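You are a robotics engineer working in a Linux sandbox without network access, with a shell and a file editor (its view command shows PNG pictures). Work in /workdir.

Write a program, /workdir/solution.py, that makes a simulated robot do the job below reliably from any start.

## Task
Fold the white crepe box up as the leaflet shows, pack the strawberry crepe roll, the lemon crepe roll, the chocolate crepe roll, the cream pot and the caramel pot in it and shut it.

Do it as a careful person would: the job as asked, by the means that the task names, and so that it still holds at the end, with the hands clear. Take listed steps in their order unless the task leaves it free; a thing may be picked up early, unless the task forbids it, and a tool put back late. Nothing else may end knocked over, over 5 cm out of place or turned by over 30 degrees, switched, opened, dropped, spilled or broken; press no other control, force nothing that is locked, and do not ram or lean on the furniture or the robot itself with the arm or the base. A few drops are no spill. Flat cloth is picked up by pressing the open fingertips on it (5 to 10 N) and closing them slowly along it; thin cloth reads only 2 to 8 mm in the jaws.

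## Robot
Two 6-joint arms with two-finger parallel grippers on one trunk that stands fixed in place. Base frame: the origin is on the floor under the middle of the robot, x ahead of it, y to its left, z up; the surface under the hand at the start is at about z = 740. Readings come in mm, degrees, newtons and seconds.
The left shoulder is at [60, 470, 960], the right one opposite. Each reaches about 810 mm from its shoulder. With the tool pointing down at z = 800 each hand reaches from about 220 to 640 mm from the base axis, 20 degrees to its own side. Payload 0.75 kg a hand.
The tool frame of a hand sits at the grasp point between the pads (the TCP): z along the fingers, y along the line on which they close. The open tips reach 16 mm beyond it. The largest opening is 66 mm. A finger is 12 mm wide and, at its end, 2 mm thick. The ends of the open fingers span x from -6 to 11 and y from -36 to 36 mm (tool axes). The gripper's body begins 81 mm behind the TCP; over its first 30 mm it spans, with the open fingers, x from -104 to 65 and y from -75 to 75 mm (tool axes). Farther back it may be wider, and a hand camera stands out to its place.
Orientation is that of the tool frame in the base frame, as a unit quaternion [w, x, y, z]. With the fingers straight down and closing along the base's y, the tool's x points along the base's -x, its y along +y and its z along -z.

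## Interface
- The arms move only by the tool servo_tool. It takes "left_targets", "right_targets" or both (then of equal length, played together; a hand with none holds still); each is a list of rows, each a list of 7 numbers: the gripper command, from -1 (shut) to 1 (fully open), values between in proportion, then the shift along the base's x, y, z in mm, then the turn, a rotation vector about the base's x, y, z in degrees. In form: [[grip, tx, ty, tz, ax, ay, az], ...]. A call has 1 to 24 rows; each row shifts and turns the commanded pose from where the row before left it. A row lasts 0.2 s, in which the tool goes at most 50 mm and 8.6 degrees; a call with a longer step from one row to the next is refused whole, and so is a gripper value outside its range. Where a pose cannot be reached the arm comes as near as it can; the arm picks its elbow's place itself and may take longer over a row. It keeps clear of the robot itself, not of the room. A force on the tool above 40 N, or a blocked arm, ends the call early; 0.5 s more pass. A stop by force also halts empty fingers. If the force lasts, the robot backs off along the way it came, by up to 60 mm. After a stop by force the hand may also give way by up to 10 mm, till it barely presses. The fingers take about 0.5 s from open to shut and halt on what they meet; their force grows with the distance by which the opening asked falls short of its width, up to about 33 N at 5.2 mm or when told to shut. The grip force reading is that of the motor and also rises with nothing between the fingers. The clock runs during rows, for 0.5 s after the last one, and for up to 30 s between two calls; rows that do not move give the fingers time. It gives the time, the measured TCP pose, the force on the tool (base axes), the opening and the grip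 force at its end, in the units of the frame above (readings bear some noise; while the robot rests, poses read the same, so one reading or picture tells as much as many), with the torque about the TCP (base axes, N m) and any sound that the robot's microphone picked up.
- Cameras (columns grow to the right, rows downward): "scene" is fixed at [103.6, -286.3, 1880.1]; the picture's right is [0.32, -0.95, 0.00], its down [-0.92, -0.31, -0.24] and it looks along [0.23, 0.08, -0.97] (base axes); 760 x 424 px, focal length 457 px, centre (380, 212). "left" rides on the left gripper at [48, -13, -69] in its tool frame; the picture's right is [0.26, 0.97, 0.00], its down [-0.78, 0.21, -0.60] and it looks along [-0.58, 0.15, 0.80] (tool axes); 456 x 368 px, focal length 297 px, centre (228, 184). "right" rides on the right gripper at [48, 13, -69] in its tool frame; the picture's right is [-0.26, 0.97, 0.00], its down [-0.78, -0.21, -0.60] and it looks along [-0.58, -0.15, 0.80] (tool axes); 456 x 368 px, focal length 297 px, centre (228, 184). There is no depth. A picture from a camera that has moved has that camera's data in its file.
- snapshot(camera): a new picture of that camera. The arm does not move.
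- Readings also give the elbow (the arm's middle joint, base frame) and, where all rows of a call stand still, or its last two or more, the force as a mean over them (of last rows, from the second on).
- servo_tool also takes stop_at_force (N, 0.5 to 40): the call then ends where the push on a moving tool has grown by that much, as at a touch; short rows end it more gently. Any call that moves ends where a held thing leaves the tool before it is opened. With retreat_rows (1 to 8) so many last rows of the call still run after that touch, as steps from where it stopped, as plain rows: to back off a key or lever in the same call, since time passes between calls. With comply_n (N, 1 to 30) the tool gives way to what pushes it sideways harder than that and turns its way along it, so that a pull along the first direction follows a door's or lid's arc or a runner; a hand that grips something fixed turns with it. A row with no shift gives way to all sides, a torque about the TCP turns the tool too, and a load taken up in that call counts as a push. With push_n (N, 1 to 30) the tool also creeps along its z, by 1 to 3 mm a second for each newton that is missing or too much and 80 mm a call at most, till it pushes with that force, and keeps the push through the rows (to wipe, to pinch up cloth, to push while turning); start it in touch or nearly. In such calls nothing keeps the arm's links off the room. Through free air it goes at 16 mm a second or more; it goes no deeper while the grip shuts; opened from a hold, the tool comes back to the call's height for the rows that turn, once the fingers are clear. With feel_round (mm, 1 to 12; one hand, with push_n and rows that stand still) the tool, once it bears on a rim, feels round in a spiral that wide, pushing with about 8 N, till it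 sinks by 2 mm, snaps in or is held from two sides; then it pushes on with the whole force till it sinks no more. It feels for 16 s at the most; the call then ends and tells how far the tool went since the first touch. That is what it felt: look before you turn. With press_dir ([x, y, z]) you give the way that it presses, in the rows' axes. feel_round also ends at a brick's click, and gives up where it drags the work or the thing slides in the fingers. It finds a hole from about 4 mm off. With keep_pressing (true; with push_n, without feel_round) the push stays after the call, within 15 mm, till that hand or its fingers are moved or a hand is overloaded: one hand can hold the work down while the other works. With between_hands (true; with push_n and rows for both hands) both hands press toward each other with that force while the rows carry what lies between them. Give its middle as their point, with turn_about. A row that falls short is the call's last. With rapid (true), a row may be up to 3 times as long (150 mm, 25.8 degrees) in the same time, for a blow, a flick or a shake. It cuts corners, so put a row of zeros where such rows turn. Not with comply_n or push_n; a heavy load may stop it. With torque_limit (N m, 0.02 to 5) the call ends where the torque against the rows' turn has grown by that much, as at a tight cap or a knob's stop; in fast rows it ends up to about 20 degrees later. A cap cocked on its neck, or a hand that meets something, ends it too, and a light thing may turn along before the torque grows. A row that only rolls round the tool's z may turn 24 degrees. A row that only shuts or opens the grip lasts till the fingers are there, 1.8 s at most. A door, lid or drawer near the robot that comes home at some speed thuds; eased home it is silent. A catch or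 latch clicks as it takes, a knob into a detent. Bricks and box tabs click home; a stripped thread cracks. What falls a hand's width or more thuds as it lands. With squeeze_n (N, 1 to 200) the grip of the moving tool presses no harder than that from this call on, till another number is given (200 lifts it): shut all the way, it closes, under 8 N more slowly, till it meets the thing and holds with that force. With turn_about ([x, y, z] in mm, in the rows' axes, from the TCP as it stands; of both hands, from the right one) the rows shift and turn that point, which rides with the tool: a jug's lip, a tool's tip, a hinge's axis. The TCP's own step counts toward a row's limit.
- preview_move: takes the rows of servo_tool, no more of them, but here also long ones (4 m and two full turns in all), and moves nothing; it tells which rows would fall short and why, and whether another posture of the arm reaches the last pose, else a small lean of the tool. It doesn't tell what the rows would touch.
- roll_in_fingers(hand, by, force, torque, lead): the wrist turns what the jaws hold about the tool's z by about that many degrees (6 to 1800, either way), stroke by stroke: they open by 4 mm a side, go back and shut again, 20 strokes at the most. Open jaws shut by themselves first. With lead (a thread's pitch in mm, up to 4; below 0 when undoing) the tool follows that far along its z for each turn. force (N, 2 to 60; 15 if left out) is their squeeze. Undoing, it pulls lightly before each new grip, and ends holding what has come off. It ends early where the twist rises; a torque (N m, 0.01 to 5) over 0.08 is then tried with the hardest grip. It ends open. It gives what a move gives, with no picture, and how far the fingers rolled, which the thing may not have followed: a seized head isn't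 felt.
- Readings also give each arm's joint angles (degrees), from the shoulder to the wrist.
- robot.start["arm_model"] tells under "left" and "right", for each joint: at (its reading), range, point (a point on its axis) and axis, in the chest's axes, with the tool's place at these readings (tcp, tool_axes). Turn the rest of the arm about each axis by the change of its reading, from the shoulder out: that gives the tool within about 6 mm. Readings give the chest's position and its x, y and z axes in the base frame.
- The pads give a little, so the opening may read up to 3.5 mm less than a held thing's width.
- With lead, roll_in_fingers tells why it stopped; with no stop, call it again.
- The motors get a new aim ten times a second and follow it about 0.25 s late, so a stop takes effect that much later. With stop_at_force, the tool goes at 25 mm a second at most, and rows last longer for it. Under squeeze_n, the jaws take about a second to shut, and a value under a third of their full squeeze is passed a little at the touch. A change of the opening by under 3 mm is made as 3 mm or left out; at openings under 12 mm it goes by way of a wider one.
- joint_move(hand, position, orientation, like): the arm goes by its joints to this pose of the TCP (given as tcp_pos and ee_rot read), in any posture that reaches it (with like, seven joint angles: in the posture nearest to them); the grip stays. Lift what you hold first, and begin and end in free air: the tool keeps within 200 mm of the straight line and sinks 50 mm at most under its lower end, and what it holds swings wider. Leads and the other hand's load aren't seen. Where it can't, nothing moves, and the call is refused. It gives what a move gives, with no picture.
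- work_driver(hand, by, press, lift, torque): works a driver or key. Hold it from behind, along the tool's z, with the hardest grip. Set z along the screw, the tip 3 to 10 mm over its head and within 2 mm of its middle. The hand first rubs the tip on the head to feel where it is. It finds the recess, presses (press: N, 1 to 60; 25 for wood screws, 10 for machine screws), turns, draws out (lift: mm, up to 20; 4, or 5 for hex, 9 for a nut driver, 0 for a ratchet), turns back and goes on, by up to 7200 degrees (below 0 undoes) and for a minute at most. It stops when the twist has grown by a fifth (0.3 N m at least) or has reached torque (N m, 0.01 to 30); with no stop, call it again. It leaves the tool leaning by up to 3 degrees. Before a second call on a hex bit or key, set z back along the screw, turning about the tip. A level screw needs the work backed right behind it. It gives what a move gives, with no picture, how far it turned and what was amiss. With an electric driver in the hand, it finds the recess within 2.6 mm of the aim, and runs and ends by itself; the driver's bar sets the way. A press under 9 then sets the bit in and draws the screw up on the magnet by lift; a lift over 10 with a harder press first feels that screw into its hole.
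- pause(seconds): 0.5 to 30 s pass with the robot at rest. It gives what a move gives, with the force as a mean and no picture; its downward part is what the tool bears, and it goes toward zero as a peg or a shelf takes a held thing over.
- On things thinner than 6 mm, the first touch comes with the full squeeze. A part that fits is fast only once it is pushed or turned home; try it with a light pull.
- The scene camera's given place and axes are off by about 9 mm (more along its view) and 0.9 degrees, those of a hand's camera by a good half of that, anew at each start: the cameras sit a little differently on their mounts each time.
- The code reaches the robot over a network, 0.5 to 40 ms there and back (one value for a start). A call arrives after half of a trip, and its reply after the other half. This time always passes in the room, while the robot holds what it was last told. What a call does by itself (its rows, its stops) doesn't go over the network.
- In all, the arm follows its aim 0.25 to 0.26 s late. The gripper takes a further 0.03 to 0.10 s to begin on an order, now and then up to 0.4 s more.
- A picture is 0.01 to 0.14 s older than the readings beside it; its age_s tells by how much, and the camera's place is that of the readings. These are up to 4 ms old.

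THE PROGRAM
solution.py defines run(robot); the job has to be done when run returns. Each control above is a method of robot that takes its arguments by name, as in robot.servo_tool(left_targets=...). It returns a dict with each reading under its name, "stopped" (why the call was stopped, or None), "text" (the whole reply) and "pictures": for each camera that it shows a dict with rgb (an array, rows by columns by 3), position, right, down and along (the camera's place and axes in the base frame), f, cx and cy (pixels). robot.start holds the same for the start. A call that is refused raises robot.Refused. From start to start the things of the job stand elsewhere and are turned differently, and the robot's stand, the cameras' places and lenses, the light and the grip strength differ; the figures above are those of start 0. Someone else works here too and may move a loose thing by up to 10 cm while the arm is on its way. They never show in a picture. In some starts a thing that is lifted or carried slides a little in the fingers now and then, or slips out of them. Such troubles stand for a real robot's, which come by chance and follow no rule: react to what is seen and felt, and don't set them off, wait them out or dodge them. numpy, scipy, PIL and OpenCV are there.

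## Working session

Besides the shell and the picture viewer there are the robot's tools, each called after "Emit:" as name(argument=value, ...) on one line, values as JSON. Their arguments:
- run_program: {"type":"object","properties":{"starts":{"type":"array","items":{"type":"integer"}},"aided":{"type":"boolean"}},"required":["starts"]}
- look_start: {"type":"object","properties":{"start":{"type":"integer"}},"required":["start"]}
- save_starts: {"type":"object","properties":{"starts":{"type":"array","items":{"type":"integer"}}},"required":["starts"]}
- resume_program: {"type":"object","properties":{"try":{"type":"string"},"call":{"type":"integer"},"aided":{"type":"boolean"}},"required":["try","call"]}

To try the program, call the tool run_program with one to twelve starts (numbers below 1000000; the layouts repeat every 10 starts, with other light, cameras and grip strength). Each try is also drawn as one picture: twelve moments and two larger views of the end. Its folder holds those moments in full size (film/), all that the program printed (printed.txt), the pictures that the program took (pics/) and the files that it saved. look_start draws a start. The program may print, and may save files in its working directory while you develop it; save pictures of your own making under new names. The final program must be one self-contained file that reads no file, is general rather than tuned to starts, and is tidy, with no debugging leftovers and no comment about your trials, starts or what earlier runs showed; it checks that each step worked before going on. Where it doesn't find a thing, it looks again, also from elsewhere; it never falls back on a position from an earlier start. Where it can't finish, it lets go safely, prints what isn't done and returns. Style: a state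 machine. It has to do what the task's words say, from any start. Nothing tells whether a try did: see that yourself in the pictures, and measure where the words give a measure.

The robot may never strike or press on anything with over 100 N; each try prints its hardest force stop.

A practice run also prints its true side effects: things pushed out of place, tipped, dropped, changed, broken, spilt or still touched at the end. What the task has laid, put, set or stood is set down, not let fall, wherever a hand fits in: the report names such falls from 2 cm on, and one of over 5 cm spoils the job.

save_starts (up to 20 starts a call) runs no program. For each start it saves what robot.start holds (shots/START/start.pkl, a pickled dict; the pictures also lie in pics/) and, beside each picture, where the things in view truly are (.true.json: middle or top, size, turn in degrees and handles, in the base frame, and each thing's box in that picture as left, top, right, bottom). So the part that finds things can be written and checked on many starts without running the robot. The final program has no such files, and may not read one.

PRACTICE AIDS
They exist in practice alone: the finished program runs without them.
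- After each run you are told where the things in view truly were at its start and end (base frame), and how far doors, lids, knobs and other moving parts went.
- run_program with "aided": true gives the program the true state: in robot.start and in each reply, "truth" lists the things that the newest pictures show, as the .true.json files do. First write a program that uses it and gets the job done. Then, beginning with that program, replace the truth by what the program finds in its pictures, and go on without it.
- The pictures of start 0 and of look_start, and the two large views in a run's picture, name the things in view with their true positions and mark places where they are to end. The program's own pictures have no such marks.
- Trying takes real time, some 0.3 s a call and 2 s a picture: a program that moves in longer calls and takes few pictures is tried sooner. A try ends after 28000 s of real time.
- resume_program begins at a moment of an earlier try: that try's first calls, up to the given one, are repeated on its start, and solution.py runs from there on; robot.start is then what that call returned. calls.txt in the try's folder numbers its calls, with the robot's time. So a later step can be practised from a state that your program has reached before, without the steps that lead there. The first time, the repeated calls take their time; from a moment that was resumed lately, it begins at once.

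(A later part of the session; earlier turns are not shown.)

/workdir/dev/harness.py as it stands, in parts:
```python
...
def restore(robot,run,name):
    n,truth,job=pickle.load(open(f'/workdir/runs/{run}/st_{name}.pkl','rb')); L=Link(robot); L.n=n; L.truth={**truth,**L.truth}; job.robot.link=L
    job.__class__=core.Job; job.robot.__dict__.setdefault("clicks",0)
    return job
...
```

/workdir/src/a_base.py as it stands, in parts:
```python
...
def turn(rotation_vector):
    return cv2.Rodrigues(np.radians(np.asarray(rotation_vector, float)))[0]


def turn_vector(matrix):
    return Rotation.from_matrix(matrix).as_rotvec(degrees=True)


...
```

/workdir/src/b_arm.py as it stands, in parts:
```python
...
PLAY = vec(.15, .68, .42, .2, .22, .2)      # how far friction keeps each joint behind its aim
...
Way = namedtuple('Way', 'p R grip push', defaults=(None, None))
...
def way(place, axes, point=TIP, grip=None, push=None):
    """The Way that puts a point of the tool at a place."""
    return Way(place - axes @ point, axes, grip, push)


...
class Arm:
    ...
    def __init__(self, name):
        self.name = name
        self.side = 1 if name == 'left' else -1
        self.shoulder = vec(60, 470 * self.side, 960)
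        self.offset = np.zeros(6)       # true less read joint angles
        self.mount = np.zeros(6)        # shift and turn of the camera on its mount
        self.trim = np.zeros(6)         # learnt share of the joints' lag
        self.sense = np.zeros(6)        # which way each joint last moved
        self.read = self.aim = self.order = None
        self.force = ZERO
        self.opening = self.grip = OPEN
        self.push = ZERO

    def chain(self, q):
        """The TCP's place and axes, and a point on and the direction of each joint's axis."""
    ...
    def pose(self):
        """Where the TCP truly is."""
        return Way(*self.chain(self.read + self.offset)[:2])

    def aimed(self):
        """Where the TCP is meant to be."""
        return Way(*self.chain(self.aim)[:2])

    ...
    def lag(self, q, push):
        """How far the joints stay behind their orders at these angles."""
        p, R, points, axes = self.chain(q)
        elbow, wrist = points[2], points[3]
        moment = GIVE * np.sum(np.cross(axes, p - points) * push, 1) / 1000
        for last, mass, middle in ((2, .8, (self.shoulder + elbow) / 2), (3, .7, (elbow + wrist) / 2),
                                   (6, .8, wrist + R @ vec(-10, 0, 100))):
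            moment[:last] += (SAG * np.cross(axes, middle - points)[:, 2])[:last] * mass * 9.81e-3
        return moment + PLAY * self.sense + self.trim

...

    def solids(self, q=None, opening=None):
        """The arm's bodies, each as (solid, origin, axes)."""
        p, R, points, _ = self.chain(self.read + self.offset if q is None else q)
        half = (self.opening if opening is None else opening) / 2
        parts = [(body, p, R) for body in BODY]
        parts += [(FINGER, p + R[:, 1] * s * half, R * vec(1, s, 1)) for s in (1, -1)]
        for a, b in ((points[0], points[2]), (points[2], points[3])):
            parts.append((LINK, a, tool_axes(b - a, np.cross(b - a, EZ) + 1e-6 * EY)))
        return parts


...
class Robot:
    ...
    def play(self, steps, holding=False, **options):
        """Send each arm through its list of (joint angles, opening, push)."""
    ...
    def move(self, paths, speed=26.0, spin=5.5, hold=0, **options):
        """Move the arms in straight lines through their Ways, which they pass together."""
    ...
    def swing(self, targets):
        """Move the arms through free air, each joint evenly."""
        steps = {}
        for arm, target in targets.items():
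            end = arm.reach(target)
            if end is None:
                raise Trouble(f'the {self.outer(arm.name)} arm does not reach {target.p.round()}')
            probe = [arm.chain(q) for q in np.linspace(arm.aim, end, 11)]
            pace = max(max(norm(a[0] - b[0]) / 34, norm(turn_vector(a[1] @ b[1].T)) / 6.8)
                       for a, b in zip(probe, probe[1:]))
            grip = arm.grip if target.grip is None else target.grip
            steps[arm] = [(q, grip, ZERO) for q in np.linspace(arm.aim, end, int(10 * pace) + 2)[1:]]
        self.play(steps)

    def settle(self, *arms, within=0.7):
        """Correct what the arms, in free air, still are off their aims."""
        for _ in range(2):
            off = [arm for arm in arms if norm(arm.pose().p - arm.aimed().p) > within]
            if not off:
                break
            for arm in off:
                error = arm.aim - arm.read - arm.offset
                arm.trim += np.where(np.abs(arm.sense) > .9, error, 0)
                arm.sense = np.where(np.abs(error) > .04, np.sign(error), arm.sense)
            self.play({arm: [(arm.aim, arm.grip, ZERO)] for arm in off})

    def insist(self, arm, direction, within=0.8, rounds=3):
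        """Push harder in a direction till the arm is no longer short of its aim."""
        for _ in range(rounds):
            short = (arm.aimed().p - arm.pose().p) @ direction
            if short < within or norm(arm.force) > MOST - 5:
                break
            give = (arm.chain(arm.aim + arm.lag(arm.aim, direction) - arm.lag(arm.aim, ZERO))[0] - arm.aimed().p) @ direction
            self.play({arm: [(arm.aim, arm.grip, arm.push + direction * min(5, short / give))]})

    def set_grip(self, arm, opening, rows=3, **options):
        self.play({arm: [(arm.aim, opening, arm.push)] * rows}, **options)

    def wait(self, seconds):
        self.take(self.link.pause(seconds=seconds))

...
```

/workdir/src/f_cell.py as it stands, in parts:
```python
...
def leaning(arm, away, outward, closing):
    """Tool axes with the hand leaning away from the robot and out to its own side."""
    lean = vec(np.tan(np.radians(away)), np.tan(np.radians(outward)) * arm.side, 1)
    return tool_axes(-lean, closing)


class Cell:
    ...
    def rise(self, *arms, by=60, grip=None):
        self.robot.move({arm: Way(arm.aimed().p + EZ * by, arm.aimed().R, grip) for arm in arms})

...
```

```bash
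cd /workdir; cat src/f_cell.py src/g_fold.py
```

```text
# ---------------------------------------------------------------------------- the work place

STILL = 0.01        # the spread of something that is taken as known


def leaning(arm, away, outward, closing):
    """Tool axes with the hand leaning away from the robot and out to its own side."""
    lean = vec(np.tan(np.radians(away)), np.tan(np.radians(outward)) * arm.side, 1)
    return tool_axes(-lean, closing)


class Cell:
    """The robot with what it knows of the box, and the moves that all steps share."""

    def __init__(self, link):
        self.robot = Robot(link)
        self.box = Box(400, 0)
        self.scene_error = np.zeros(6)

    @property
    def left(self):
        return self.robot.left

    @property
    def right(self):
        return self.robot.right

    def view(self, camera):
        return View(self.robot, getattr(camera, 'name', camera), self.scene_error)

    def park(self, *arms):
        """Take the hands up and out of the scene camera's view."""
        self.robot.swing({arm: Way(vec(330, 400 * arm.side, 1000), DOWN, OPEN) for arm in arms or self.robot.arms})

    def find_blank(self):
        view = self.view('scene')
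        self.box, score = search(view, Box(400, 0), range(-90, 270, 3), np.arange(270, 600, 8), np.arange(-260, 260, 8))
        fit([view], self.box, [(self.box.pose, self.box.pose.copy(), vec(20, 20, STILL, STILL, STILL, 5))])
        if view.support(self.box).mean() < .6:
            raise Trouble('the flat box is not to be seen')
        return view

    def calibrate(self, scene):
        """Learn the joints' and cameras' errors from pictures of the flat blank."""
        box, views = self.box, [scene]

        def adjust(spans):
            unknowns = [(box.pose, vec(0, 0, TABLE + CARD / 2, 0, 0, 0), vec(1e4, 1e4, STILL, STILL, STILL, 1e4)),
                        (self.scene_error, 0, vec(9, 9, 12, .8, .8, .8))]
            for arm in self.robot.arms:
                unknowns += [(arm.offset, 0, vec(1.2, .6, .6, 2.5, 2, 2.5)), (arm.mount, 0, vec(6, 6, 6, .45, .45, .45))]
            fit(views, box, unknowns + [(view.slack, 0, vec(.7, .7, .7, .15, .15, .15)) for view in views[1:]], spans)

        poses = ((400, 200, 930, 0, 0, 0), (400, 170, 880, 0, 0, 73), (330, 200, 850, 0, 45, 0), (450, 150, 850, -20, 25, 0),
                 (480, 250, 860, -40, 10, -90), (400, 250, 880, 0, 0, -90), (330, 250, 860, 40, 10, -90))
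        for x, y, z, away, outward, roll in poses:
            self.robot.swing({arm: Way(vec(x, y * arm.side, z), leaning(arm, away, outward, turn(EZ * roll * arm.side) @ EY))
                              for arm in self.robot.arms})
            self.robot.wait(.5)
            before = [arm.offset.copy() for arm in self.robot.arms]
            for arm in self.robot.arms:
                view = self.view(arm)
                align(view, box)
                fit([view], box, [(view.slack, 0, vec(10, 10, 10, 3, 3, 3))], (12, 8, 5, 3))
                support = view.support(box)
                if len(support) > 25 and support.mean() > .75:
                    views.append(view)
                    adjust((4, 3))
            for arm, offset in zip(self.robot.arms, before):
                arm.aim = arm.aim + arm.offset - offset
        return views

    def scan(self, views, name, angles):
        """Set a crease to the one of these angles that the views bear out best."""
        panels = CARRIES[INDEX[name]]
        scores = [sum(np.sum(view.support(self.box.folded({name: angle}), panels) - .45) for view in views)
                  for angle in angles]
        self.box[name] = angles[int(np.argmax(scores))]

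    def look(self, *cameras, unsure=None, shift=5.0):
        """Bring the box up to date.  unsure gives the range of each crease whose angle is not known."""
        views, box, unsure = [self.view(camera) for camera in cameras], self.box, unsure or {}
        spreads = np.where(np.abs(box.angles) > 1, 3.0, STILL)
        pose = (box.pose, box.pose.copy(), vec(shift, shift, STILL, STILL, STILL, shift / 3))
        slack = [(view.slack, 0, vec(.4, .4, .4, .1, .1, .1)) for view in views]
        sure = ~CARRIES[[INDEX[name] for name in unsure]].any(0)
        fit(views, box, [pose] + slack, (20, 10, 5), sure)
        for name, (low, high) in unsure.items():
            self.scan(views, name, np.arange(low, high + .1, 1.5))
            spreads[INDEX[name]] = 10
        self.doubt = fit(views, box, [pose, (box.angles, box.angles.copy(), spreads)] + slack, (6, 4, 2.5))[1]
        return views

    def rise(self, *arms, by=60, grip=None):
        self.robot.move({arm: Way(arm.aimed().p + EZ * by, arm.aimed().R, grip) for arm in arms})

    def drag(self, x, y, yaw, spots):
        """Slide the box to a pose, with a fingertip of each hand pressing on a (panel, x, y) of it."""
        start, goal = self.box.pose.copy(), vec(x, y, *self.box.pose[2:5], yaw)

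        def ways(t, height, push=None):
            box = self.box.folded({})
            box.pose = start + (goal - start) * t
            return {arm: way(box.point(*spot, CARD / 2 + height), leaning(arm, -5, 20, EY), grip=0, push=push)
                    for arm, spot in spots.items()}

        self.robot.swing(ways(0, 90))
        self.robot.move(ways(0, 12))
        self.robot.move(ways(0, -2, -8 * EZ), speed=5)
        path = [ways(t, -2) for t in np.linspace(0, 1, 6)]
        pushes = {arm: 4 * unit(path[-1][arm].p - path[0][arm].p) - 8 * EZ for arm in spots}
        self.robot.move({arm: [step[arm]._replace(push=pushes[arm]) for step in path[1:]] for arm in spots}, speed=8)
        moved = np.mean([arm.pose().p - arm.aimed().p for arm in spots], 0)
        self.robot.move({arm: Way(arm.pose().p + EZ * 4, arm.aimed().R) for arm in spots}, speed=4)
        self.rise(*spots, by=90, grip=OPEN)
        self.box.pose = goal + np.r_[moved[:2], 0, 0, 0, 0]
# ----------------------------------------------------------------------------------- folding

def lasting(bend):
    """The fold that a fresh crease keeps after it has been bent this far."""
    return max(0.0, .58 * (bend - 15.5))


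def spring(bend, kept=0.0):
    """The moment, in N mm, with which a wall's crease resists at this bend."""
    return 6 * max(0.0, bend - max(kept, lasting(bend)))


LANE = 45.0         # how far beyond the box's middle the front wall is worked on
FRONT = ['front', 'rim', 'inner', ('side', NEAR), ('front ear', NEAR), ('front ear', FAR)]


class Folder(Cell):
    """The ways of folding one crease."""

    def flip_for(self, arm, ways):
        """Which finger (+1 or -1) to use so that the arm reaches ways(finger) with the least wrist roll."""
        rolls = {}
        for flip in (1, -1):
            joints = [arm.reach(target) for target in ways(flip)]
            if all(q is not None for q in joints):
                rolls[flip] = max(abs(q[5]) for q in joints)
        if not rolls:
            raise Trouble('the box is out of reach')
        return min(rolls, key=rolls.get)

    def bear_down(self, arm, target, most=32):
        """Land on a Way and press on it as hard as the force limit allows.  Gives its height error."""
        self.robot.move({arm: target._replace(push=-13 * EZ)}, speed=2.5)
        more = np.sqrt(max(0, most ** 2 - norm(arm.force[:2]) ** 2)) - arm.force[2]
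        self.robot.move({arm: [target._replace(push=-np.clip(13 + share * more, 13, 30) * EZ) for share in (.5, 1)]})
        return arm.pose().p[2] - target.p[2]

    def pinch(self, arm, name, along, roll=50):
        """Raise a low panel: one fingertip holds its crease down, the other takes its edge round."""
        robot, start = self.robot, self.box[name]
        flat = self.box.hinge(name, 0)
        span, rise = np.array([flat.out, flat.up]) @ (self.box.lip(name, start) - flat.origin)
        inset = min(9.0, OPEN - 4 - span)
        gap, top, push = inset + span, CARD / 2 - 1, -27 * EZ
        wide, tilt = min(OPEN, gap + 5), atan2(3.0 if start < 5 else 1.5, gap)

        def at(flip, lean, opening=gap, height=0.0, grip=None, push=None):
            flat = self.box.hinge(name, 0)
            slid = np.clip(gap - 2.5 - opening, 0, inset) - max(0, opening - gap) / 2
            foot = flat.origin + flat.axis * along + flat.out * (slid - inset) + flat.up * (top + height)
            axes = turn(flat.axis * (lean - tilt)) @ tool_axes(-flat.up, flat.out * flip)
            return way(foot, axes, finger_tip(-flip, opening), grip, push)

        flip = self.flip_for(arm, lambda flip: [at(flip, 0), at(flip, roll), at(flip, 0, height=90)])
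        above = lambda: at(flip, 0, wide, 70 + rise / 2, wide)
        if norm(arm.aimed().p - above().p) > 30:
            robot.swing({arm: above()})
            self.look(arm, shift=3)
        robot.move({arm: at(flip, 0, wide, 9, wide)}, speed=15)
        robot.settle(arm)
        top += self.bear_down(arm, at(flip, 0, wide))
        self.note(arm, name, 'landed')
        try:
            robot.set_grip(arm, gap - 12, 6, squeeze_n=12)
            held = arm.opening
            self.note(arm, name, 'squeezed')
            robot.move({arm: [at(flip, lean, held, push=push) for lean in np.linspace(0, 16, 5)[1:]] +
                        [at(flip, lean, held - lean / 12, grip=gap - 16, push=push) for lean in np.linspace(20, roll, 8)]},
                       squeeze_n=12 if start < 3 else 14, holding=True)
            self.note(arm, name, 'rolled')
            back = max(0, lasting(start + roll) - start)
            robot.move({arm: [at(flip, lean, arm.opening, push=push * .7) for lean in np.linspace(roll, back, 8)[1:]]}, holding=True)
        except Slipped:
            back = 0
        robot.move({arm: at(flip, back, arm.opening, 5, arm.opening + 9)}, hold=1, squeeze_n=200)
        robot.move({arm: [at(flip, back / 2, wide, 14, wide), above()]}, speed=18)
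        self.box[name] = lasting(start * 1.4 + roll)
        self.look(arm, unsure={name: (start - 3, self.box[name] + 12)})

    def crease(self, arm, name, along, bend, seconds):
        """Take a raised panel by its faces, bend it well over and hold it there."""
        robot, start = self.robot, self.box[name]
        press = -EZ * (.6 if name == 'inner' else 1)
        depth = min(self.box.lip(name, start)[2] - TABLE - 2, self.box.lip(name, 90)[2] - TABLE - 22)

        def at(flip, angle, height=0.0, wide=0.0, grip=None, push=None):
            flat = self.box.hinge(name, 0)
            axes = turn(flat.axis * max(0, angle - 90)) @ tool_axes(-flat.up, flat.out * flip)
            edge = self.box.lip(name, angle) + flat.axis * along + flat.up * height
            slant = min(angle, 90)
            opening = (depth * cos(slant) + CARD) / sin(slant)
            return way(edge, axes, finger_tip(flip, opening) - EZ * depth, opening + wide if grip is None else grip, push)

        flip = self.flip_for(arm, lambda flip: [at(flip, start), at(flip, bend), at(flip, start, 90)])
        robot.swing({arm: at(flip, start, 85, 16)})
        self.look(arm, shift=3)
        robot.move({arm: at(flip, start, 25, 16)}, speed=15)
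        robot.settle(arm)
        robot.move({arm: at(flip, start, 1, 16)}, speed=6)
        half = max(start, 45)
        robot.move({arm: [at(flip, angle, 0, -7, push=8 * press) for angle in np.linspace(start, half, 5)]}, squeeze_n=18)
        robot.move({arm: [at(flip, angle, 0, -7, push=8 * press) for angle in np.linspace(half, 90, 9)]}, hold=1, squeeze_n=200)
        self.note(arm, name, 'closed')
        over = np.linspace(90, bend, 13)
        robot.move({arm: [at(flip, angle, grip=0, push=np.interp(angle, (90, bend), (8, 15)) * press) for angle in over[1:]]})
        self.note(arm, name, 'bent')
        for span in seconds:
            robot.wait(span)
        self.note(arm, name, 'held')
        robot.move({arm: [at(flip, angle, grip=0, push=5 * press) for angle in over[-2::-1]]})
        robot.move({arm: at(flip, 90, grip=36)}, hold=2)
        robot.move({arm: at(flip, 90, 80, grip=36)})
        self.box[name] = lasting(bend) + 10
        self.look(arm, unsure={name: (start, 105)})

    def hem(self, arm, name, along, bend, seconds=0):
        """Fold a raised panel nearly flat: one fingertip holds the card inside it, the other finger closes over it."""
        robot, start = self.robot, self.box[name]
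        flat = self.box.hinge(name, 0)
        plane = np.array([flat.out, flat.up])
        lip = lambda angle: plane @ (self.box.lip(name, angle) - flat.origin)
        inset = min(OPEN - 5 - lip(start)[0], (4 - lip(bend) @ vec(cos(50), sin(50))) / cos(50))
        foot = vec(-inset, CARD / 2 - 1)
        bend = next(angle for angle in np.arange(bend, 90, -1) if (lip(angle) - foot) @ vec(cos(50), sin(50)) > 3)

        def at(flip, angle, height=0.0, wide=0.0, push=None):
            flat = self.box.hinge(name, 0)
            lean = np.interp(angle, (max(start, 60), 140), (0, 50))
            closing, rising = vec(cos(lean), sin(lean)), vec(-sin(lean), cos(lean))
            face = lip(angle) - np.linspace(0, 40, 41)[:, None] * vec(cos(angle), sin(angle)) - foot
            opening = max(face[face @ rising >= 0] @ closing)
            axes = turn(flat.axis * lean) @ tool_axes(-flat.up, flat.out * flip)
            place = flat.origin + flat.axis * along + flat.out * foot[0] + flat.up * (foot[1] + height)
            opening = min(OPEN, opening + wide)
            return way(place, axes, finger_tip(-flip, opening), opening, push)

        flip = self.flip_for(arm, lambda flip: [at(flip, start), at(flip, bend), at(flip, start, 90)])
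        robot.swing({arm: at(flip, start, 100, 12)})
        self.look(arm, shift=3)
        robot.move({arm: at(flip, start, 9, 12)}, speed=15)
        robot.settle(arm)
        robot.move({arm: at(flip, start, 0, 12, -13 * EZ)}, speed=2.5)
        self.note(arm, name, 'landed inset %d bend %d' % (inset, bend))
        for a, b in ((start, 60), (60, 90), (90, 130), (130, bend)):
            if b > a:
                robot.move({arm: [at(flip, angle, 0, -2.5, -16 * EZ) for angle in np.arange(max(a, start), b + 4, 4).clip(0, b)]}, squeeze_n=20)
                self.note(arm, name, 'hem %d' % b)
        robot.move({arm: at(flip, bend, 0, -3, -16 * EZ)}, hold=3)
        self.note(arm, name, 'flat')
        if seconds:
            robot.wait(seconds)
        robot.move({arm: [at(flip, angle, 0, 2, -8 * EZ) for angle in np.linspace(bend, 75, 12)]}, squeeze_n=200)
        robot.move({arm: [at(flip, 75, 4, 12), at(flip, 75, 100, 12)]}, speed=18)
        self.box[name] = lasting(bend) + 5
        self.look(arm, unsure={name: (start, 115)})

    def fold_ears(self, side, bend=160):
        """Take both ears of a side wall by their faces and bend each well in, while the other holds the box."""
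        robot, ears = self.robot, {self.left: ('front ear', side), self.right: ('back ear', side)}
        starts, tilt = {arm: self.box[name] for arm, name in ears.items()}, 15 if side == NEAR else 2

        def at(arm, angle, height=0.0, grip=None):
            box = self.box.folded({('side', side): min(self.box['side', side], np.interp(angle, (0, 30), (105, 90)))})
            hinge, rise = box.hinge(ears[arm], angle), box.hinge(('side', side)).out
            axes = tool_axes(hinge.out * sin(tilt) - rise * cos(tilt), side * np.cross(hinge.out, rise))
            return way(hinge.origin + hinge.out * 45 + rise * (8 + height), axes, grip=grip)

        robot.swing({arm: at(arm, starts[arm], 65, 40) for arm in ears})
        self.look(*ears, shift=3)
        robot.move({arm: at(arm, starts[arm]) for arm in ears}, speed=15)
        robot.settle(*ears)
        robot.move({arm: at(arm, starts[arm], grip=0) for arm in ears}, hold=3, squeeze_n=200)
        for arm, name in ears.items():
            robot.move({arm: [at(arm, angle) for angle in np.linspace(starts[arm], bend, 21)[1:]]}, spin=8, hold=4)
            self.note(arm, name, 'bent')
            robot.move({arm: [at(arm, angle) for angle in np.linspace(bend, 86, 11)[1:]]}, spin=8)
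            self.box[name] = lasting(bend)
        robot.move({arm: at(arm, 86, grip=30) for arm in ears}, hold=2)
        robot.move({arm: at(arm, 86, 65) for arm in ears}, speed=18)
        self.look(*ears, unsure={name: (55, 100) for name in ears.values()})

    def raise_side(self, arm, name, along, bend, seconds):
        """Take a flat panel up and crease it so that it stays near upright."""
        for _ in range(6):
            if self.box[name] > (22 if name == 'inner' else 27):
                return self.crease(arm, name, along, bend, seconds)
            self.pinch(arm, name, along)
        raise Trouble(f'the {name} does not come up')

    def hold_base(self):
        """Pin the base down with the right hand's fingertips.  Gives the Way that keeps it so."""
        arm, up = self.right, self.box.axes
        axes = up @ leaning(arm, 0, 33, EY)
        at = lambda height: way(self.box.at(LANE, -20, CARD + height), axes, grip=0)
        self.robot.swing({arm: at(90)})
        self.robot.move({arm: at(9)}, speed=15)
        self.robot.settle(arm)
        self.bear_down(arm, at(-1))
        arm.aim, arm.sense = arm.read + arm.offset, np.zeros(6)
        return arm.aimed()

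    def roll_front(self):
        """Stand the front wall up against the ears, and fold the inner wall down over them into its slots."""
        robot, box, arm = self.robot, self.box, self.left
        outward = box.axes[:, 1]

        def along(angle):
            return outward * cos(angle) + EZ * sin(angle)

        def lower_tip(place, lean, opening=OPEN, grip=OPEN, push=ZERO):
            return way(place, tool_axes(-along(90 - lean), outward), finger_tip(1, opening), grip, push)

        def on_wall(angle, radius, proud):
            return box.at(LANE, 106.5, CARD / 2) + along(angle) * radius + along(angle - 90) * proud

        def play(path, **options):
            braces = [hold._replace(push=-27 * EZ - .7 * outward * (step.push @ outward)) for step in path]
            robot.move({arm: path, self.right: braces}, **options)

        hold = self.hold_base()
        robot.swing({arm: lower_tip(on_wall(0, 70, 0) + along(45) * 85, 45)})
        self.look(arm, shift=3)
        robot.move({arm: lower_tip(on_wall(0, 70, -7), 45)}, speed=15)
        robot.settle(arm)
        play([lower_tip(on_wall(0, radius, 1), 45, push=-3 * EZ) for radius in (66, 57)], speed=3)
        self.note(arm, FRONT, 'under')
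        lift = lambda angle, kept: lower_tip(on_wall(angle, 55.5, .3), 45, push=along(angle + 115) * spring(angle, kept) / 50)
        play([lift(angle, 0) for angle in np.arange(5, 76, 5)])
        self.note(arm, FRONT, 'lifted')
        play([lift(angle, 34) for angle in np.arange(69, 38, -6)] + [lower_tip(on_wall(30, 72, 6), 50)], speed=8)
        box['front'] = 34
        self.look(arm, unsure={'front': (0, 50)})
        kept = box['front']
        play([lower_tip(on_wall(kept, radius, 7), 52) for radius in (68, 43)], speed=8)
        robot.settle(arm)
        self.note(arm, FRONT, 'in')
        press = lambda angle: along(angle + 95) * spring(angle, kept) / 44
        for a, b in ((kept, 50), (50, 70), (70, 90)):
            play([lower_tip(on_wall(angle, 43, 1.6), np.interp(angle, (50, 90), (52, 42)), push=press(angle))
                  for angle in np.linspace(a, b, 6)[1:]])
            self.note(arm, FRONT, 'up')
        box['front'] = 90
        self.hold = hold
        self.note(self.right, [], 'holder')

    def fork(self):
        """Straddle the front wall and draw the inner wall down over the ears, where it hooks."""
        robot, box, arm, hold = self.robot, self.box, self.left, self.hold
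        outward = box.axes[:, 1]
        start = box['rim'] + box['inner']

        def at(total, slack=0.0, down=7.0):
            rim = np.interp(total, (start, 135, 180), (box['rim'], 10, 58))
            inner = box.folded({'front': 90, 'rim': rim, 'inner': total - rim}).point('inner', LANE, 166.3 + 40, -CARD / 2)
            outer = box.at(LANE, 106.5 + CARD / 2, min(45, inner[2] - TABLE))
            opening, closing = min(OPEN, norm(outer - inner) + slack), unit(outer - inner)
            push = -outward * np.interp(total, (start, 100, 120), (4, 1.5, 0)) - EZ * np.interp(total, (start, 110), (1, down))
            return way(outer, tool_axes(-EZ + closing * closing[2], closing), finger_tip(1, opening), opening, push)

        def play(path, **options):
            braces = [hold._replace(push=-22 * EZ - .7 * outward * (step.push @ outward)) for step in path]
            robot.move({arm: path, self.right: braces}, **options)

        play([at(start, 14)], speed=4)
        for a, b in ((start, 120), (120, 150), (150, 175)):
            play([at(total) for total in np.linspace(a, b, 9)], speed=4, spin=3)
            self.note(arm, FRONT, 'fork %d' % b)
        play([at(180, down=2)._replace(grip=0)], hold=4, squeeze_n=10)
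        self.note(arm, FRONT, 'shut')
        box['front'], box['rim'], box['inner'] = 90, 58, 121

    def seat_tabs(self):
        """Press on the rim, while the left hand holds the walls together, till the tabs are in their slots."""
        robot, box, arm = self.robot, self.box, self.right
        axes = box.axes @ leaning(arm, -30, 35, -EX)
        at = lambda height, push=ZERO: way(box.at(-60, 107, 59 + height), axes, grip=0, push=push)
        self.rise(arm, by=60)
        robot.move({arm: at(45)._replace(p=at(45).p - 70 * box.axes[:, 1])})
        robot.move({arm: at(14)}, speed=15)
        self.look(arm, shift=3)
        robot.move({arm: at(10)}, speed=15)
        robot.settle(arm)
        robot.move({arm: at(0, -10 * EZ)}, speed=2.5)
        self.note(arm, FRONT, 'landed')
        for force in (16, 22, 28, 34):
            robot.move({arm: at(-2, -force * EZ)}, hold=2)
            self.note(arm, FRONT, 'pressed %d' % force)
        self.note(self.left, [], 'fork')
        self.at = None

    def note(self, arm, name, tag):
        pass
```

```bash
cd /workdir; cat dev/harness.py dev/core.py dev/load.py; cat tmp/log.sh tmp/last.sh; cat solution.py
```

```text
from core import *
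import core,os,traceback,re
SHORT={'box':'base','front wall':'front','back wall':'back','lid':'lid','lid flap':'flap','inner wall':'inner'}
class Link:
    def __init__(s,robot): s.r=robot; s.n=0; s.start=robot.start; s.truth={}; s.note(robot.start)
    def note(s,rep):
        for t in rep.get('truth',[]): s.truth[t['name'].replace('white crepe box ','').replace('white crepe ','')]=t
        s.last=rep
        extra=[l for l in rep.get('text','').split('\n') if l and not l.startswith(('t:','left_','right_','chest','left joints','right joints','truth','picture','Picture'))]
        return extra
    def __getattr__(s,name):
        f=getattr(s.r,name)
        def g(**kw):
            rep=f(**kw); s.n+=1; extra=s.note(rep)
            if extra and name!='snapshot': print('!!',s.n,[e[:160] for e in extra])
            return rep
        return g
def tname(name,mirrored=False):
    if isinstance(name,str): return {'front':'front wall','rim':'wall top','inner':'inner wall','back':'back wall','flap':'lid flap'}.get(name,name)
    return ('right ' if (name[1]==NEAR)!=mirrored else 'left ')+{'wing':'lid wing'}.get(name[0],name[0])
def sname(n): return n if isinstance(n,str) else ''.join(w[0] for w in n[0].split())+('N' if n[1]<0 else 'F')
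def true(job,name):
    T=job.robot.link.truth; k=tname(name,job.robot.mirrored)
    return T.get(k,{}).get('now',np.nan)
def report(job,tag=''):
    L=job.robot.link; b=job.box; T=L.truth.get('box',{})
    s=' '.join(f'{sname(n)}={b[n]:.0f}/{true(job,n):.0f}' for n in NAMES[1:] if abs(b[n])>1 or abs(true(job,n))>1)
    print(f'[{L.n} t{job.robot.time:.0f}]',tag,'box',b.pose[[0,1,5]],T.get('centre'),T.get('yaw'),T.get('tilt') or '',s)
def felt(arm):
    q=arm.aim; d=q+arm.lag(q,arm.bearable(q,arm.push))-(arm.read+arm.offset)-arm.lag(q,ZERO)
    A=np.column_stack([arm.lag(q,e)-arm.lag(q,ZERO) for e in np.eye(3)]); w=1/(PLAY+.05)
    return np.linalg.lstsq(A*w[:,None],d*w,rcond=None)[0]
def show(job,arm,tag='',point=TIP,*names):
    a=arm.aimed(); print(f'[{job.robot.link.n}]',tag,arm.name[0],'at',arm.place(point),'err',arm.place(point)-a.p-a.R@point,'F',arm.force,'ex',felt(arm),'op',arm.opening,*[f'{sname(n)}={true(job,n)}' for n in names])
def save(job,name):
    L=job.robot.link; job.robot.link=None; pickle.dump((L.n,L.truth,job),open(f'st_{name}.pkl','wb')); job.robot.link=L; print('SAVED',name,'call',L.n)
def restore(robot,run,name):
    n,truth,job=pickle.load(open(f'/workdir/runs/{run}/st_{name}.pkl','rb')); L=Link(robot); L.n=n; L.truth={**truth,**L.truth}; job.robot.link=L
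    job.__class__=core.Job; job.robot.__dict__.setdefault("clicks",0)
    return job
_look=Cell.look
def look(self,*a,**k):
    views=_look(self,*a,**k); n=self.robot.link.n
    sheet([draw(v,self.box) for v in views],3,f'look_{n:04d}.jpg')
    report(self,'look '+' '.join('%s%d:%.2f'%((v.arm.name if v.arm else 's')[0],len(s),s.mean() if len(s) else 0) for v in views for s in [v.support(self.box)])); return views
Cell.look=look
def startno(): return int(re.search(r'start(\d+)',os.getcwd()).group(1))
def experiment(f):
    def run(robot):
        out=sys.stdout; sys.stdout=open('log.txt','w',buffering=1)
        try: f(robot)
        except Exception:
            print(traceback.format_exc()[-900:]); print('ABORTED',file=out)
        sys.stdout=out
    return run
def _note(self,arm,name,tag): show(self,arm,tag,TIP,*(name if isinstance(name,list) else [name]))
Folder.note=_note
Job=core.Job=getattr(core,'Job',Folder)
import sys; sys.path.insert(0,'/workdir/dev')
import load as _l; _l.load(globals())
import pickle,time
np.set_printoptions(precision=1,suppress=True,linewidth=200)
def draw(view,box,scale=1):
    im=cv2.resize(view.rgb[:,:,::-1],None,fx=scale,fy=scale,interpolation=cv2.INTER_CUBIC if scale>1 else cv2.INTER_AREA)
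    for u in view.outline(box)[2]: cv2.circle(im,tuple(np.round((u+.5)*scale*4-2).astype(int)),3,(0,0,255),-1,cv2.LINE_AA,2)
    return im
def sheet(ims,cols,path='/workdir/tmp/m1.png'):
    h=max(i.shape[0] for i in ims);w=max(i.shape[1] for i in ims); M=np.zeros(((len(ims)+cols-1)//cols*h,cols*w,3),np.uint8)
    for k,i in enumerate(ims): r,c=divmod(k,cols); M[r*h:r*h+i.shape[0],c*w:c*w+i.shape[1]]=i
    cv2.imwrite(path,M)
class Fake:
    def __init__(s,start): s.start=start; s.pictures=start['pictures']
    def snapshot(s,camera): return {'pictures':s.pictures}
def cloud(parts):
    out=[]
    for solid,o,A in parts:
        c=solid.corners; P=np.vstack([c]+[(c[i]*(1-t)+c[k]*t)[None] for i in range(len(c)) for k in range(i) for t in (.25,.5,.75)])
        out.append(P@A.T+o)
    return np.vstack(out)
def gap(pa,pb):
    ca,cb=cloud(pa),cloud(pb)
    return min(min(s.distance((cb-o)@A).min() for s,o,A in pa),min(s.distance((ca-o)@A).min() for s,o,A in pb))
import glob,os
def source():
    return '\n\n'.join(open(f).read() for f in sorted(glob.glob('/workdir/src/[a-z]_*.py')))
def load(ns):
    for f in sorted(glob.glob('/workdir/src/[a-z]_*.py')): exec(compile(open(f).read(),f,'exec'),ns)
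#!/bin/bash
N=$(ls -d /workdir/runs/* | xargs -n1 basename | cut -d_ -f1 | sort -n | tail -1)
for R in /workdir/runs/${N}_*; do echo $R; cat $R/log.txt; done
#!/bin/bash
# usage: last.sh run cols scale [from]
R=$(ls -d /workdir/runs/$1* | head -1)
python3 /workdir/tmp/mont.py $2 /workdir/tmp/m1.png $3 $(ls $R/pics/*.png | grep -v 000_ | grep -E "${4:-.}")
import sys; sys.path.insert(0,'/workdir/dev')
from harness import *
@experiment
def run(robot):
    j=restore(robot,'077_start3','latched'); r=j.robot; L,R=r.arms; box=j.box
    np.set_printoptions(precision=1)
    print([k for k in robot.start])
    for rows in ([[1,0,0,0,0,0,0]],[[1,900,0,0,0,0,0]]):
        rep=robot.preview_move(left_targets=rows,right_targets=rows); print(rep['text'][:900], [k for k in rep])
    print(L.order[0],R.order[0])
    for a in r.arms: a.trim[:]=0
    for x,y,z,aw,out,roll in ((400,200,900,0,0,0),(380,250,850,-5,20,0),(500,300,850,0,0,90),(330,200,850,0,45,0),(400,250,880,0,0,-90)):
        r.swing({a:Way(vec(x,y*a.side,z),leaning(a,aw,out,turn(EZ*roll*a.side)@EY)) for a in r.arms})
        for a in r.arms: print(a.name[0],a.pose().p-a.aimed().p,turn_vector(a.pose().R@a.aimed().R.T),a.read+a.offset-a.aim,a.sense,a.aim)
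```

```bash
cd /workdir; ls runs | tail -5; ls runs/077_start3; head -5 runs/077_start3/calls.txt | cut -c1-300; grep -n -i "stop" runs/077_start3/calls.txt | cut -c1-300 | head -20; cat runs/078_start3/log.txt
```

```text
074_start3
075_start3
076_start3
077_start3
078_start3
calls.txt
film
film.png
log.txt
look_0281.jpg
pics
printed.txt
solution.py
st_latched.pkl
1 3.0 s servo_tool
2 3.0 s snapshot
3 9.1 s servo_tool
4 10.1 s pause
5 10.2 s snapshot
['stopped', 'text', 't', 'left_tcp_pos', 'left_ee_rot', 'left_force', 'left_ft_torque', 'left_opening', 'left_grasp_force', 'left_joint angles', 'left_elbow', 'right_tcp_pos', 'right_ee_rot', 'right_force', 'right_ft_torque', 'right_opening', 'right_grasp_force', 'right_joint angles', 'right_elbow', 'chest position', 'chest axes', 'taken', 'truth', 'pictures', 'arm_model']
every row is in reach ['stopped', 'text', 'every row is in reach', 'truth', 'pictures']
left hand would fall short: row 1 (row 1: the arm is stretched; short by 620.0 mm and 0.0 degrees; no clear posture reaches the last pose from here)
right hand would fall short: row 1 (row 1: the arm is stretched; short by 612.0 mm and 0.0 degrees; no clear posture reaches the last pose from here) ['stopped', 'text', 'left hand would fall short', 'right hand would fall short', 'truth', 'pictures']
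[323.1 405.6 995.9] [ 323.7 -392.1 1010.3]
l [ 3.3 -3.1 10.3] [ 1.  -0.3  0.2] [ 0.5  0.3 -2.5 -1.   2.7  1. ] [ 1.  1. -1. -1. -1.  1.] [38.5 20.3 93.5 -0.  66.2 38.5]
r [-4.6 -4.1 -4.8] [0.2 0.2 0.2] [-0.2 -0.7  2.   0.3 -1.3 -0.5] [ 1.  1. -1.  1. -1.  1.] [38.5 20.3 93.5  0.  66.2 38.5]
l [ 2.8 -2.9  8.7] [ 0.9 -0.   0.7] [ 0.7 -0.6 -1.5 -2.9  1.6  4.1] [-1. -1.  1.  1. -1. -1.] [ 26.6  11.8 121.1  26.7  36.6   5.5]
r [-4.6 -2.1 -4.4] [-0.1  0.2  0.2] [ 0.  -0.   1.2  0.5 -0.8 -0.8] [-1. -1.  1.  1. -1. -1.] [ 26.6  11.8 121.1  26.7  36.6   5.5]
l [ 3.8 -2.3  8.8] [0.1 0.8 0.3] [-0.   0.5 -2.7  0.3  3.   0.2] [-1.  1. -1. -1.  1.  1.] [ 21.1  30.9  86.4  -0.   62.8 111.1]
r [-2.8 -2.1 -5. ] [0.3 0.1 0.4] [-0.2 -0.1  1.3  0.3 -1.2 -0.8] [-1.  1. -1. -1.  1.  1.] [ 21.1  30.9  86.4   0.   62.8 111.1]
l [ 2.5 -3.3  9.5] [0.8 0.4 0.6] [ 0.7 -1.5 -1.2 -3.3 -0.3  5.5] [ 1. -1.  1.  1. -1. -1.] [ 25.5  13.5 131.7  76.5  41.  -38.4]
r [-2.7 -2.7 -4.9] [-0.3  0.1  0. ] [-0.1  0.4  0.7  0.7 -0.3 -1.2] [ 1. -1.  1.  1. -1. -1.] [ 25.5  13.5 131.7  76.5  41.  -38.4]
l [ 1.5 -4.  10.9] [-0.2 -0.5  0.5] [ 0.4 -0.7 -1.2 -0.1  1.4  1. ] [ 1.  1. -1. -1.  1. -1.] [ 32.9  17.1 102.8  -0.   60.1 -57.1]
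r [-3.8 -3.5 -5.7] [-0.2  0.1 -0.2] [-0.1 -0.2  1.5 -0.1 -1.2  0.1] [ 1.  1. -1. -1.  1. -1.] [ 32.9  17.1 102.8   0.   60.1 -57.1]
```

```bash
cd /workdir; grep -h '!!' runs/0[3-7]*_start3/log.txt | cut -c1-220 | sort | uniq -c | sort -rn | head -50
```

```text
      1 !! 71 ['stopped in row 3 (left hand): the held thing left the tool; the commanded pose is now the measured one']
      1 !! 59 ['stops so far: 1, the hardest at 40 N', 'stopped in row 2 (left hand): the force on the tool passed its limit at 40 N (the readings are from after the stop); the commanded pose is now the measured one']
      1 !! 45 ['stops so far: 1, the hardest at 47 N', 'stopped in row 4 (left hand): the force on the tool passed its limit at 47 N (the readings are from after the stop); the commanded pose is now the measured one']
      1 !! 285 ['stops so far: 1, the hardest at 40 N', 'stopped in row 2 (right hand): the force on the tool passed its limit at 40 N (the readings are from after the stop); the commanded pose is now the measured one']
      1 !! 269 ['heard: click, click']
      1 !! 268 ['stops so far: 1, the hardest at 42 N', 'stopped in row 1 (right hand): the force on the tool passed its limit at 42 N (the readings are from after the stop); the commanded pose is now the measured one']
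      1 !! 263 ['stops so far: 1, the hardest at 40 N', 'stopped in row 4 (left hand): the force on the tool passed its limit at 40 N (the readings are from after the stop); the commanded pose is now the measured one']
      1 !! 259 ['stopped in row 1 (left hand): the held thing left the tool; the commanded pose is now the measured one']
      1 !! 258 ['stopped in row 7 (left hand): the held thing left the tool; the commanded pose is now the measured one']
      1 !! 256 ['stops so far: 1, the hardest at 45 N', 'stopped in row 7 (left hand): the force on the tool passed its limit at 45 N (the readings are from after the stop); the commanded pose is now the measured one']
      1 !! 255 ['stopped in row 1 (left hand): the held thing left the tool; the commanded pose is now the measured one']
      1 !! 254 ['stopped in row 6 (left hand): the held thing left the tool; the commanded pose is now the measured one']
      1 !! 254 ['stopped in row 2 (left hand): the held thing left the tool; the commanded pose is now the measured one']
      1 !! 253 ['stopped in row 2 (left hand): the held thing left the tool; the commanded pose is now the measured one']
      1 !! 252 ['stops so far: 1, the hardest at 46 N', 'stopped in row 4 (left hand): the force on the tool passed its limit at 46 N (the readings are from after the stop); the commanded pose is now the measured one']
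      1 !! 250 ['stopped in row 9 (left hand): the held thing left the tool; the commanded pose is now the measured one']
      1 !! 24 ['stopped in row 1 (left hand): the held thing left the tool; the commanded pose is now the measured one']
      1 !! 20 ['stops so far: 1, the hardest at 40 N', 'stopped in row 1 (left hand): the force on the tool passed its limit at 40 N (the readings are from after the stop); the commanded pose is now the measured one']
      1 !! 19 ['left hand out of reach, approached as far as the arm can: row 7 (row 7: joint 6 at its end (1 is at the shoulder); short by 12.0 mm and 5.0 degrees)']
      1 !! 169 ['stopped in row 6 (left hand): the held thing left the tool; the commanded pose is now the measured one']
      1 !! 166 ['stopped in row 12 (left hand): the held thing left the tool; the commanded pose is now the measured one']
      1 !! 154 ['stops so far: 1, the hardest at 43 N', 'stopped in row 1 (left hand): the force on the tool passed its limit at 43 N (the readings are from after the stop); the commanded pose is now the measured one']
      1 !! 109 ['stopped in row 3 (left hand): the held thing left the tool; the commanded pose is now the measured one']
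```

```bash
cd /workdir; for r in 037 038 059 060 061 062 063 064 065 066 067 068 069 076 077; do echo == $r; grep -h -E '!!|SAVED' runs/${r}_start3/log.txt | cut -c1-150; done; cat runs/076_start3/log.txt | cut -c1-220; cat runs/076_start3/solution.py; cat runs/077_start3/solution.py
```

```text
== 037
SAVED cal call 31
== 038
SAVED placed call 39
== 059
SAVED B call 99
!! 109 ['stopped in row 3 (left hand): the held thing left the tool; the commanded pose is now the measured one']
SAVED creased call 137
!! 169 ['stopped in row 6 (left hand): the held thing left the tool; the commanded pose is now the measured one']
== 060
SAVED roll call 186
SAVED placed2 call 194
== 061
SAVED ears call 224
== 062
== 063
== 064
SAVED ears call 226
SAVED frontup call 247
!! 254 ['stopped in row 2 (left hand): the held thing left the tool; the commanded pose is now the measured one']
== 065
!! 252 ['stops so far: 1, the hardest at 46 N', 'stopped in row 4 (left hand): the force on the tool passed its limit at 46 N (the readings are from a
== 066
!! 253 ['stopped in row 2 (left hand): the held thing left the tool; the commanded pose is now the measured one']
!! 254 ['stopped in row 6 (left hand): the held thing left the tool; the commanded pose is now the measured one']
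!! 255 ['stopped in row 1 (left hand): the held thing left the tool; the commanded pose is now the measured one']
!! 258 ['stopped in row 7 (left hand): the held thing left the tool; the commanded pose is now the measured one']
!! 259 ['stopped in row 1 (left hand): the held thing left the tool; the commanded pose is now the measured one']
SAVED forked call 262
!! 263 ['stops so far: 1, the hardest at 40 N', 'stopped in row 4 (left hand): the force on the tool passed its limit at 40 N (the readings are from a
== 067
!! 250 ['stopped in row 9 (left hand): the held thing left the tool; the commanded pose is now the measured one']
SAVED forked call 257
SAVED seated call 272
== 068
SAVED frontup call 245
SAVED forked call 250
SAVED seated call 262
== 069
SAVED pinched call 161
SAVED roll call 176
== 076
!! 269 ['heard: click, click']
SAVED open call 277
== 077
SAVED latched call 281
!! 285 ['stops so far: 1, the hardest at 40 N', 'stopped in row 2 (right hand): the force on the tool passed its limit at 40 N (the readings are from 
[263] eased r at [326.6 114.3 800.7] err [ 0.3 -1.2 -1.3] F [-0.3  1.7 -0.4] ex [ 1.2  2.8 -3.1] op 0.0 front=90.3 rim=62.9 inner=116.8 sN=88.1 feN=89.9 feF=89.9
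[265] shut r at [326.7 113.8 800.6] err [ 0.5 -1.7 -1.4] F [ 0.8  2.  -2.8] ex [ 2.2  5.2 -3.4] op 0.0 front=90.4 rim=55.6 inner=120.4 sN=87.9 feN=89.9 feF=89.9
[265]  l at [427.3 110.9 758.5] err [-5.6  2.   0.2] F [ 0.4 -0.7  0.6] ex [ 20.4 -19.2 -25.3] op 10.9
3.8
[266] pressed r at [327.7 114.6 798.9] err [ 1.5 -0.9  1.9] F [-1.7 -4.1 21. ] ex [ -1.8  -3.3 -17.5] op 0.0 front=90.2 rim=61.4 inner=116.3 sN=88.0 feN=89.8 feF=89.9
[] 10.6
[267] pressed r at [328.  113.4 797. ] err [ 1.7 -2.1 -0. ] F [-1.1 -1.4 28.5] ex [ -3.1  -5.7 -24.2] op 0.0 front=89.7 rim=78.8 inner=101.5 sN=88.7 feN=89.6 feF=89.9
[] 9.0
[268] pressed r at [328.  113.5 796.9] err [ 1.8 -2.  -0.1] F [-0.9 -4.2 31.2] ex [ -4.2  -8.1 -24. ] op 0.0 front=89.7 rim=80.0 inner=100.4 sN=88.7 feN=89.6 feF=89.9
[] 9.0
!! 269 ['heard: click, click']
[269] waited r at [328.1 113.5 796.8] err [ 1.9 -2.  -0.2] F [-1.4 -4.2 31.6] ex [ -4.4  -8.5 -23.7] op 0.0 front=89.6 rim=80.2 inner=100.2 sN=88.8 feN=89.6 feF=89.9
[270] eased r at [327.  110.8 795.8] err [ 0.8 -4.7 -6.2] F [ 2.1  1.4 -3.6] ex [-0.4  0.1 -0.2] op 0.0 front=89.7 rim=80.2 inner=100.2 sN=88.8 feN=89.6 feF=89.9
[272] shut r at [327.2 111.1 796.9] err [ 0.9 -4.4 -5.1] F [ 0.9  4.6 -3.4] ex [ 1.7  4.6 -2.4] op 0.0 front=89.9 rim=78.3 inner=102.0 sN=88.7 feN=89.6 feF=89.9
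[272]  l at [427.5 112.3 757.8] err [-5.4  3.5 -0.5] F [ 1.1 -1.3  2.1] ex [ 20.6 -19.7 -24.8] op 9.0
11.0
[273] pressed r at [328.  111.1 795.3] err [ 1.7 -4.4 -1.7] F [-4.1 -8.8 20. ] ex [  3.5   9.  -16.5] op 0.0 front=89.7 rim=78.3 inner=102.0 sN=88.7 feN=89.6 feF=89.9
[] 9.0
[274] pressed r at [328.3 111.7 795.2] err [ 2.1 -3.8 -1.8] F [ -4.6 -10.9  32.2] ex [  1.1   3.3 -30.9] op 0.0 front=89.7 rim=78.4 inner=101.9 sN=88.7 feN=89.6 feF=89.9
[] 9.0
[275] pressed r at [328.1 111.7 795.4] err [ 1.9 -3.8 -1.6] F [ -4.8 -12.4  32.3] ex [  1.4   4.  -32.6] op 0.0 front=89.7 rim=78.6 inner=101.8 sN=88.7 feN=89.6 feF=89.9
[] 9.0
[276] waited r at [328.2 112.  795.4] err [ 1.9 -3.5 -1.6] F [ -4.5 -11.1  33. ] ex [  0.    1.1 -30.2] op 0.0 front=89.7 rim=78.9 inner=101.5 sN=88.7 feN=89.6 feF=89.9
[277] open r at [328.3 112.2 795.3] err [ 2.  -3.3 -1.7] F [-3.3 -9.2 31.6] ex [  0.   1. -30.] op 0.0 front=89.5 rim=80.4 inner=98.7 sN=88.7 feN=89.6 feF=89.9
SAVED open call 277
[278] off r at [327.5 114.2 840.6] err [ 1.3 -1.3 -6.4] F [ 0.7  0.6 -5.2] ex [0.4 1.4 1.2] op 0.0 front=89.5 rim=81.1 inner=98.1 sN=88.8 feN=89.6 feF=89.9
[]
import sys; sys.path.insert(0,'/workdir/dev')
from harness import *
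@experiment
def run(robot):
    j=restore(robot,'068_start3','seated'); r=j.robot; L,R=r.arms
    W=R.aimed()
    for sq in (3,5):
        r.move({R:W._replace(p=W.p+5*EZ,push=-2*EZ)},hold=1); j.note(R,FRONT,'eased')
        r.set_grip(L,15,4)
        r.set_grip(L,0,10,squeeze_n=sq); j.note(R,FRONT,'shut'); j.note(L,[],''); print(r.link.last['left_grasp_force'])
        for f in (15,24,32):
            r.move({R:W._replace(push=-f*EZ)},hold=3); j.note(R,FRONT,'pressed'); print(r.heard, L.opening)
        r.wait(3); j.note(R,FRONT,'waited')
    r.set_grip(L,40,4,squeeze_n=200); j.note(R,FRONT,'open'); save(j,'open')
    j.rise(R,by=50); j.note(R,FRONT,'off'); print(r.heard)
import sys; sys.path.insert(0,'/workdir/dev')
from harness import *
@experiment
def run(robot):
    j=restore(robot,'076_start3','open'); r=j.robot; L,R=r.arms; box=j.box
    box['front'],box['rim'],box['inner']=89.5,81,98; box['side',NEAR]=box['side',FAR]=89; box['front ear',NEAR]=box['front ear',FAR]=89.5
    j.rise(R,by=50); j.rise(L,by=90,grip=66); j.park(); j.look('scene',shift=8); save(j,'latched')
    j.drag(410,90,0,{L:('base',0,10),R:('lid',0,-260)}); j.park(L); j.look('scene',R,shift=10); save(j,'placed3')
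    w=('wing',NEAR)
    for _ in range(4):
        if j.box[w]>27: break
        j.pinch(R,w,-30)
    save(j,'wpinched')
    j.hem(R,w,-30,168); save(j,'whem')
```

```bash
cd /workdir; python3 - <<'E'
import re
s=open('src/b_arm.py').read()
s=s.replace("        self.trim = np.zeros(6)         # learnt share of the joints' lag\n","")
s=s.replace("return moment + PLAY * self.sense + self.trim","return moment + PLAY * self.sense")
s=s.replace('''    def solids(self, q=None, opening=None):''','''    def learn(self):
        """Work out, from where the arm has come to rest in free air, what the robot takes its order to be."""
        error = self.aim - self.read - self.offset
        sliding = np.abs(self.sense) > .9
        self.order = self.chain(self.aim - self.offset + self.lag(self.aim, ZERO) - error * sliding)[:2]
        return error

    def solids(self, q=None, opening=None):''')
s=s.replace('''                error = arm.aim - arm.read - arm.offset
                arm.trim += np.where(np.abs(arm.sense) > .9, error, 0)
''','''                error = arm.learn()
''')
s=s.replace('''int(10 * pace) + 2)[1:]]
        self.play(steps)
''','''int(10 * pace) + 2)[1:]]
        self.play(steps)
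        for arm in steps:
            arm.learn()
''')
i=s.index("    def insist"); k=s.index("    def set_grip")
s=s[:i]+s[k:]
open('src/b_arm.py','w').write(s)
E
cat > solution.py <<'E'
import sys; sys.path.insert(0,'/workdir/dev')
from harness import *
@experiment
def run(robot):
    j=restore(robot,'077_start3','latched'); r=j.robot; L,R=r.arms; box=j.box
    def err(tag):
        print(tag,*[f'{a.name[0]} {a.pose().p-a.aimed().p} {turn_vector(a.pose().R@a.aimed().R.T)}' for a in r.arms])
    def check(tag):
        for x,y,z,aw,out,roll in ((400,330,900,0,0,30),(380,300,850,-5,20,0)):
            r.swing({a:Way(vec(x,y*a.side,z),leaning(a,aw,out,turn(EZ*roll*a.side)@EY),0) for a in r.arms}); err(tag)
    check('first'); check('second')
    def attempt(tag,paths,**k):
        try: r.move(paths,**k); print('no stop')
        except Trouble as e: print(e)
        print('  ',L.pose().p,R.pose().p,L.force,R.force); r.wait(1); print('  ',L.pose().p,R.pose().p,L.force,R.force)
        j.rise(L,by=50); check(tag)
    W=lambda a,z,push=None: way(vec(300,330*a.side,z),leaning(a,0,20,EY),grip=0,push=push)
    r.move({L:W(L,755)}); attempt('force L only',{L:W(L,690)},speed=4)
    r.move({L:W(L,755)}); attempt('force both',{L:W(L,690),R:R.aimed()},speed=4)
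    r.move({L:W(L,755)}); attempt('touch',{L:W(L,690)},speed=4,stop_at_force=15)
    attempt('air',{L:Way(L.aimed().p+vec(0,0,100),L.aimed().R)},speed=5,stop_at_force=.5)
E
```

```text
(no output)
```

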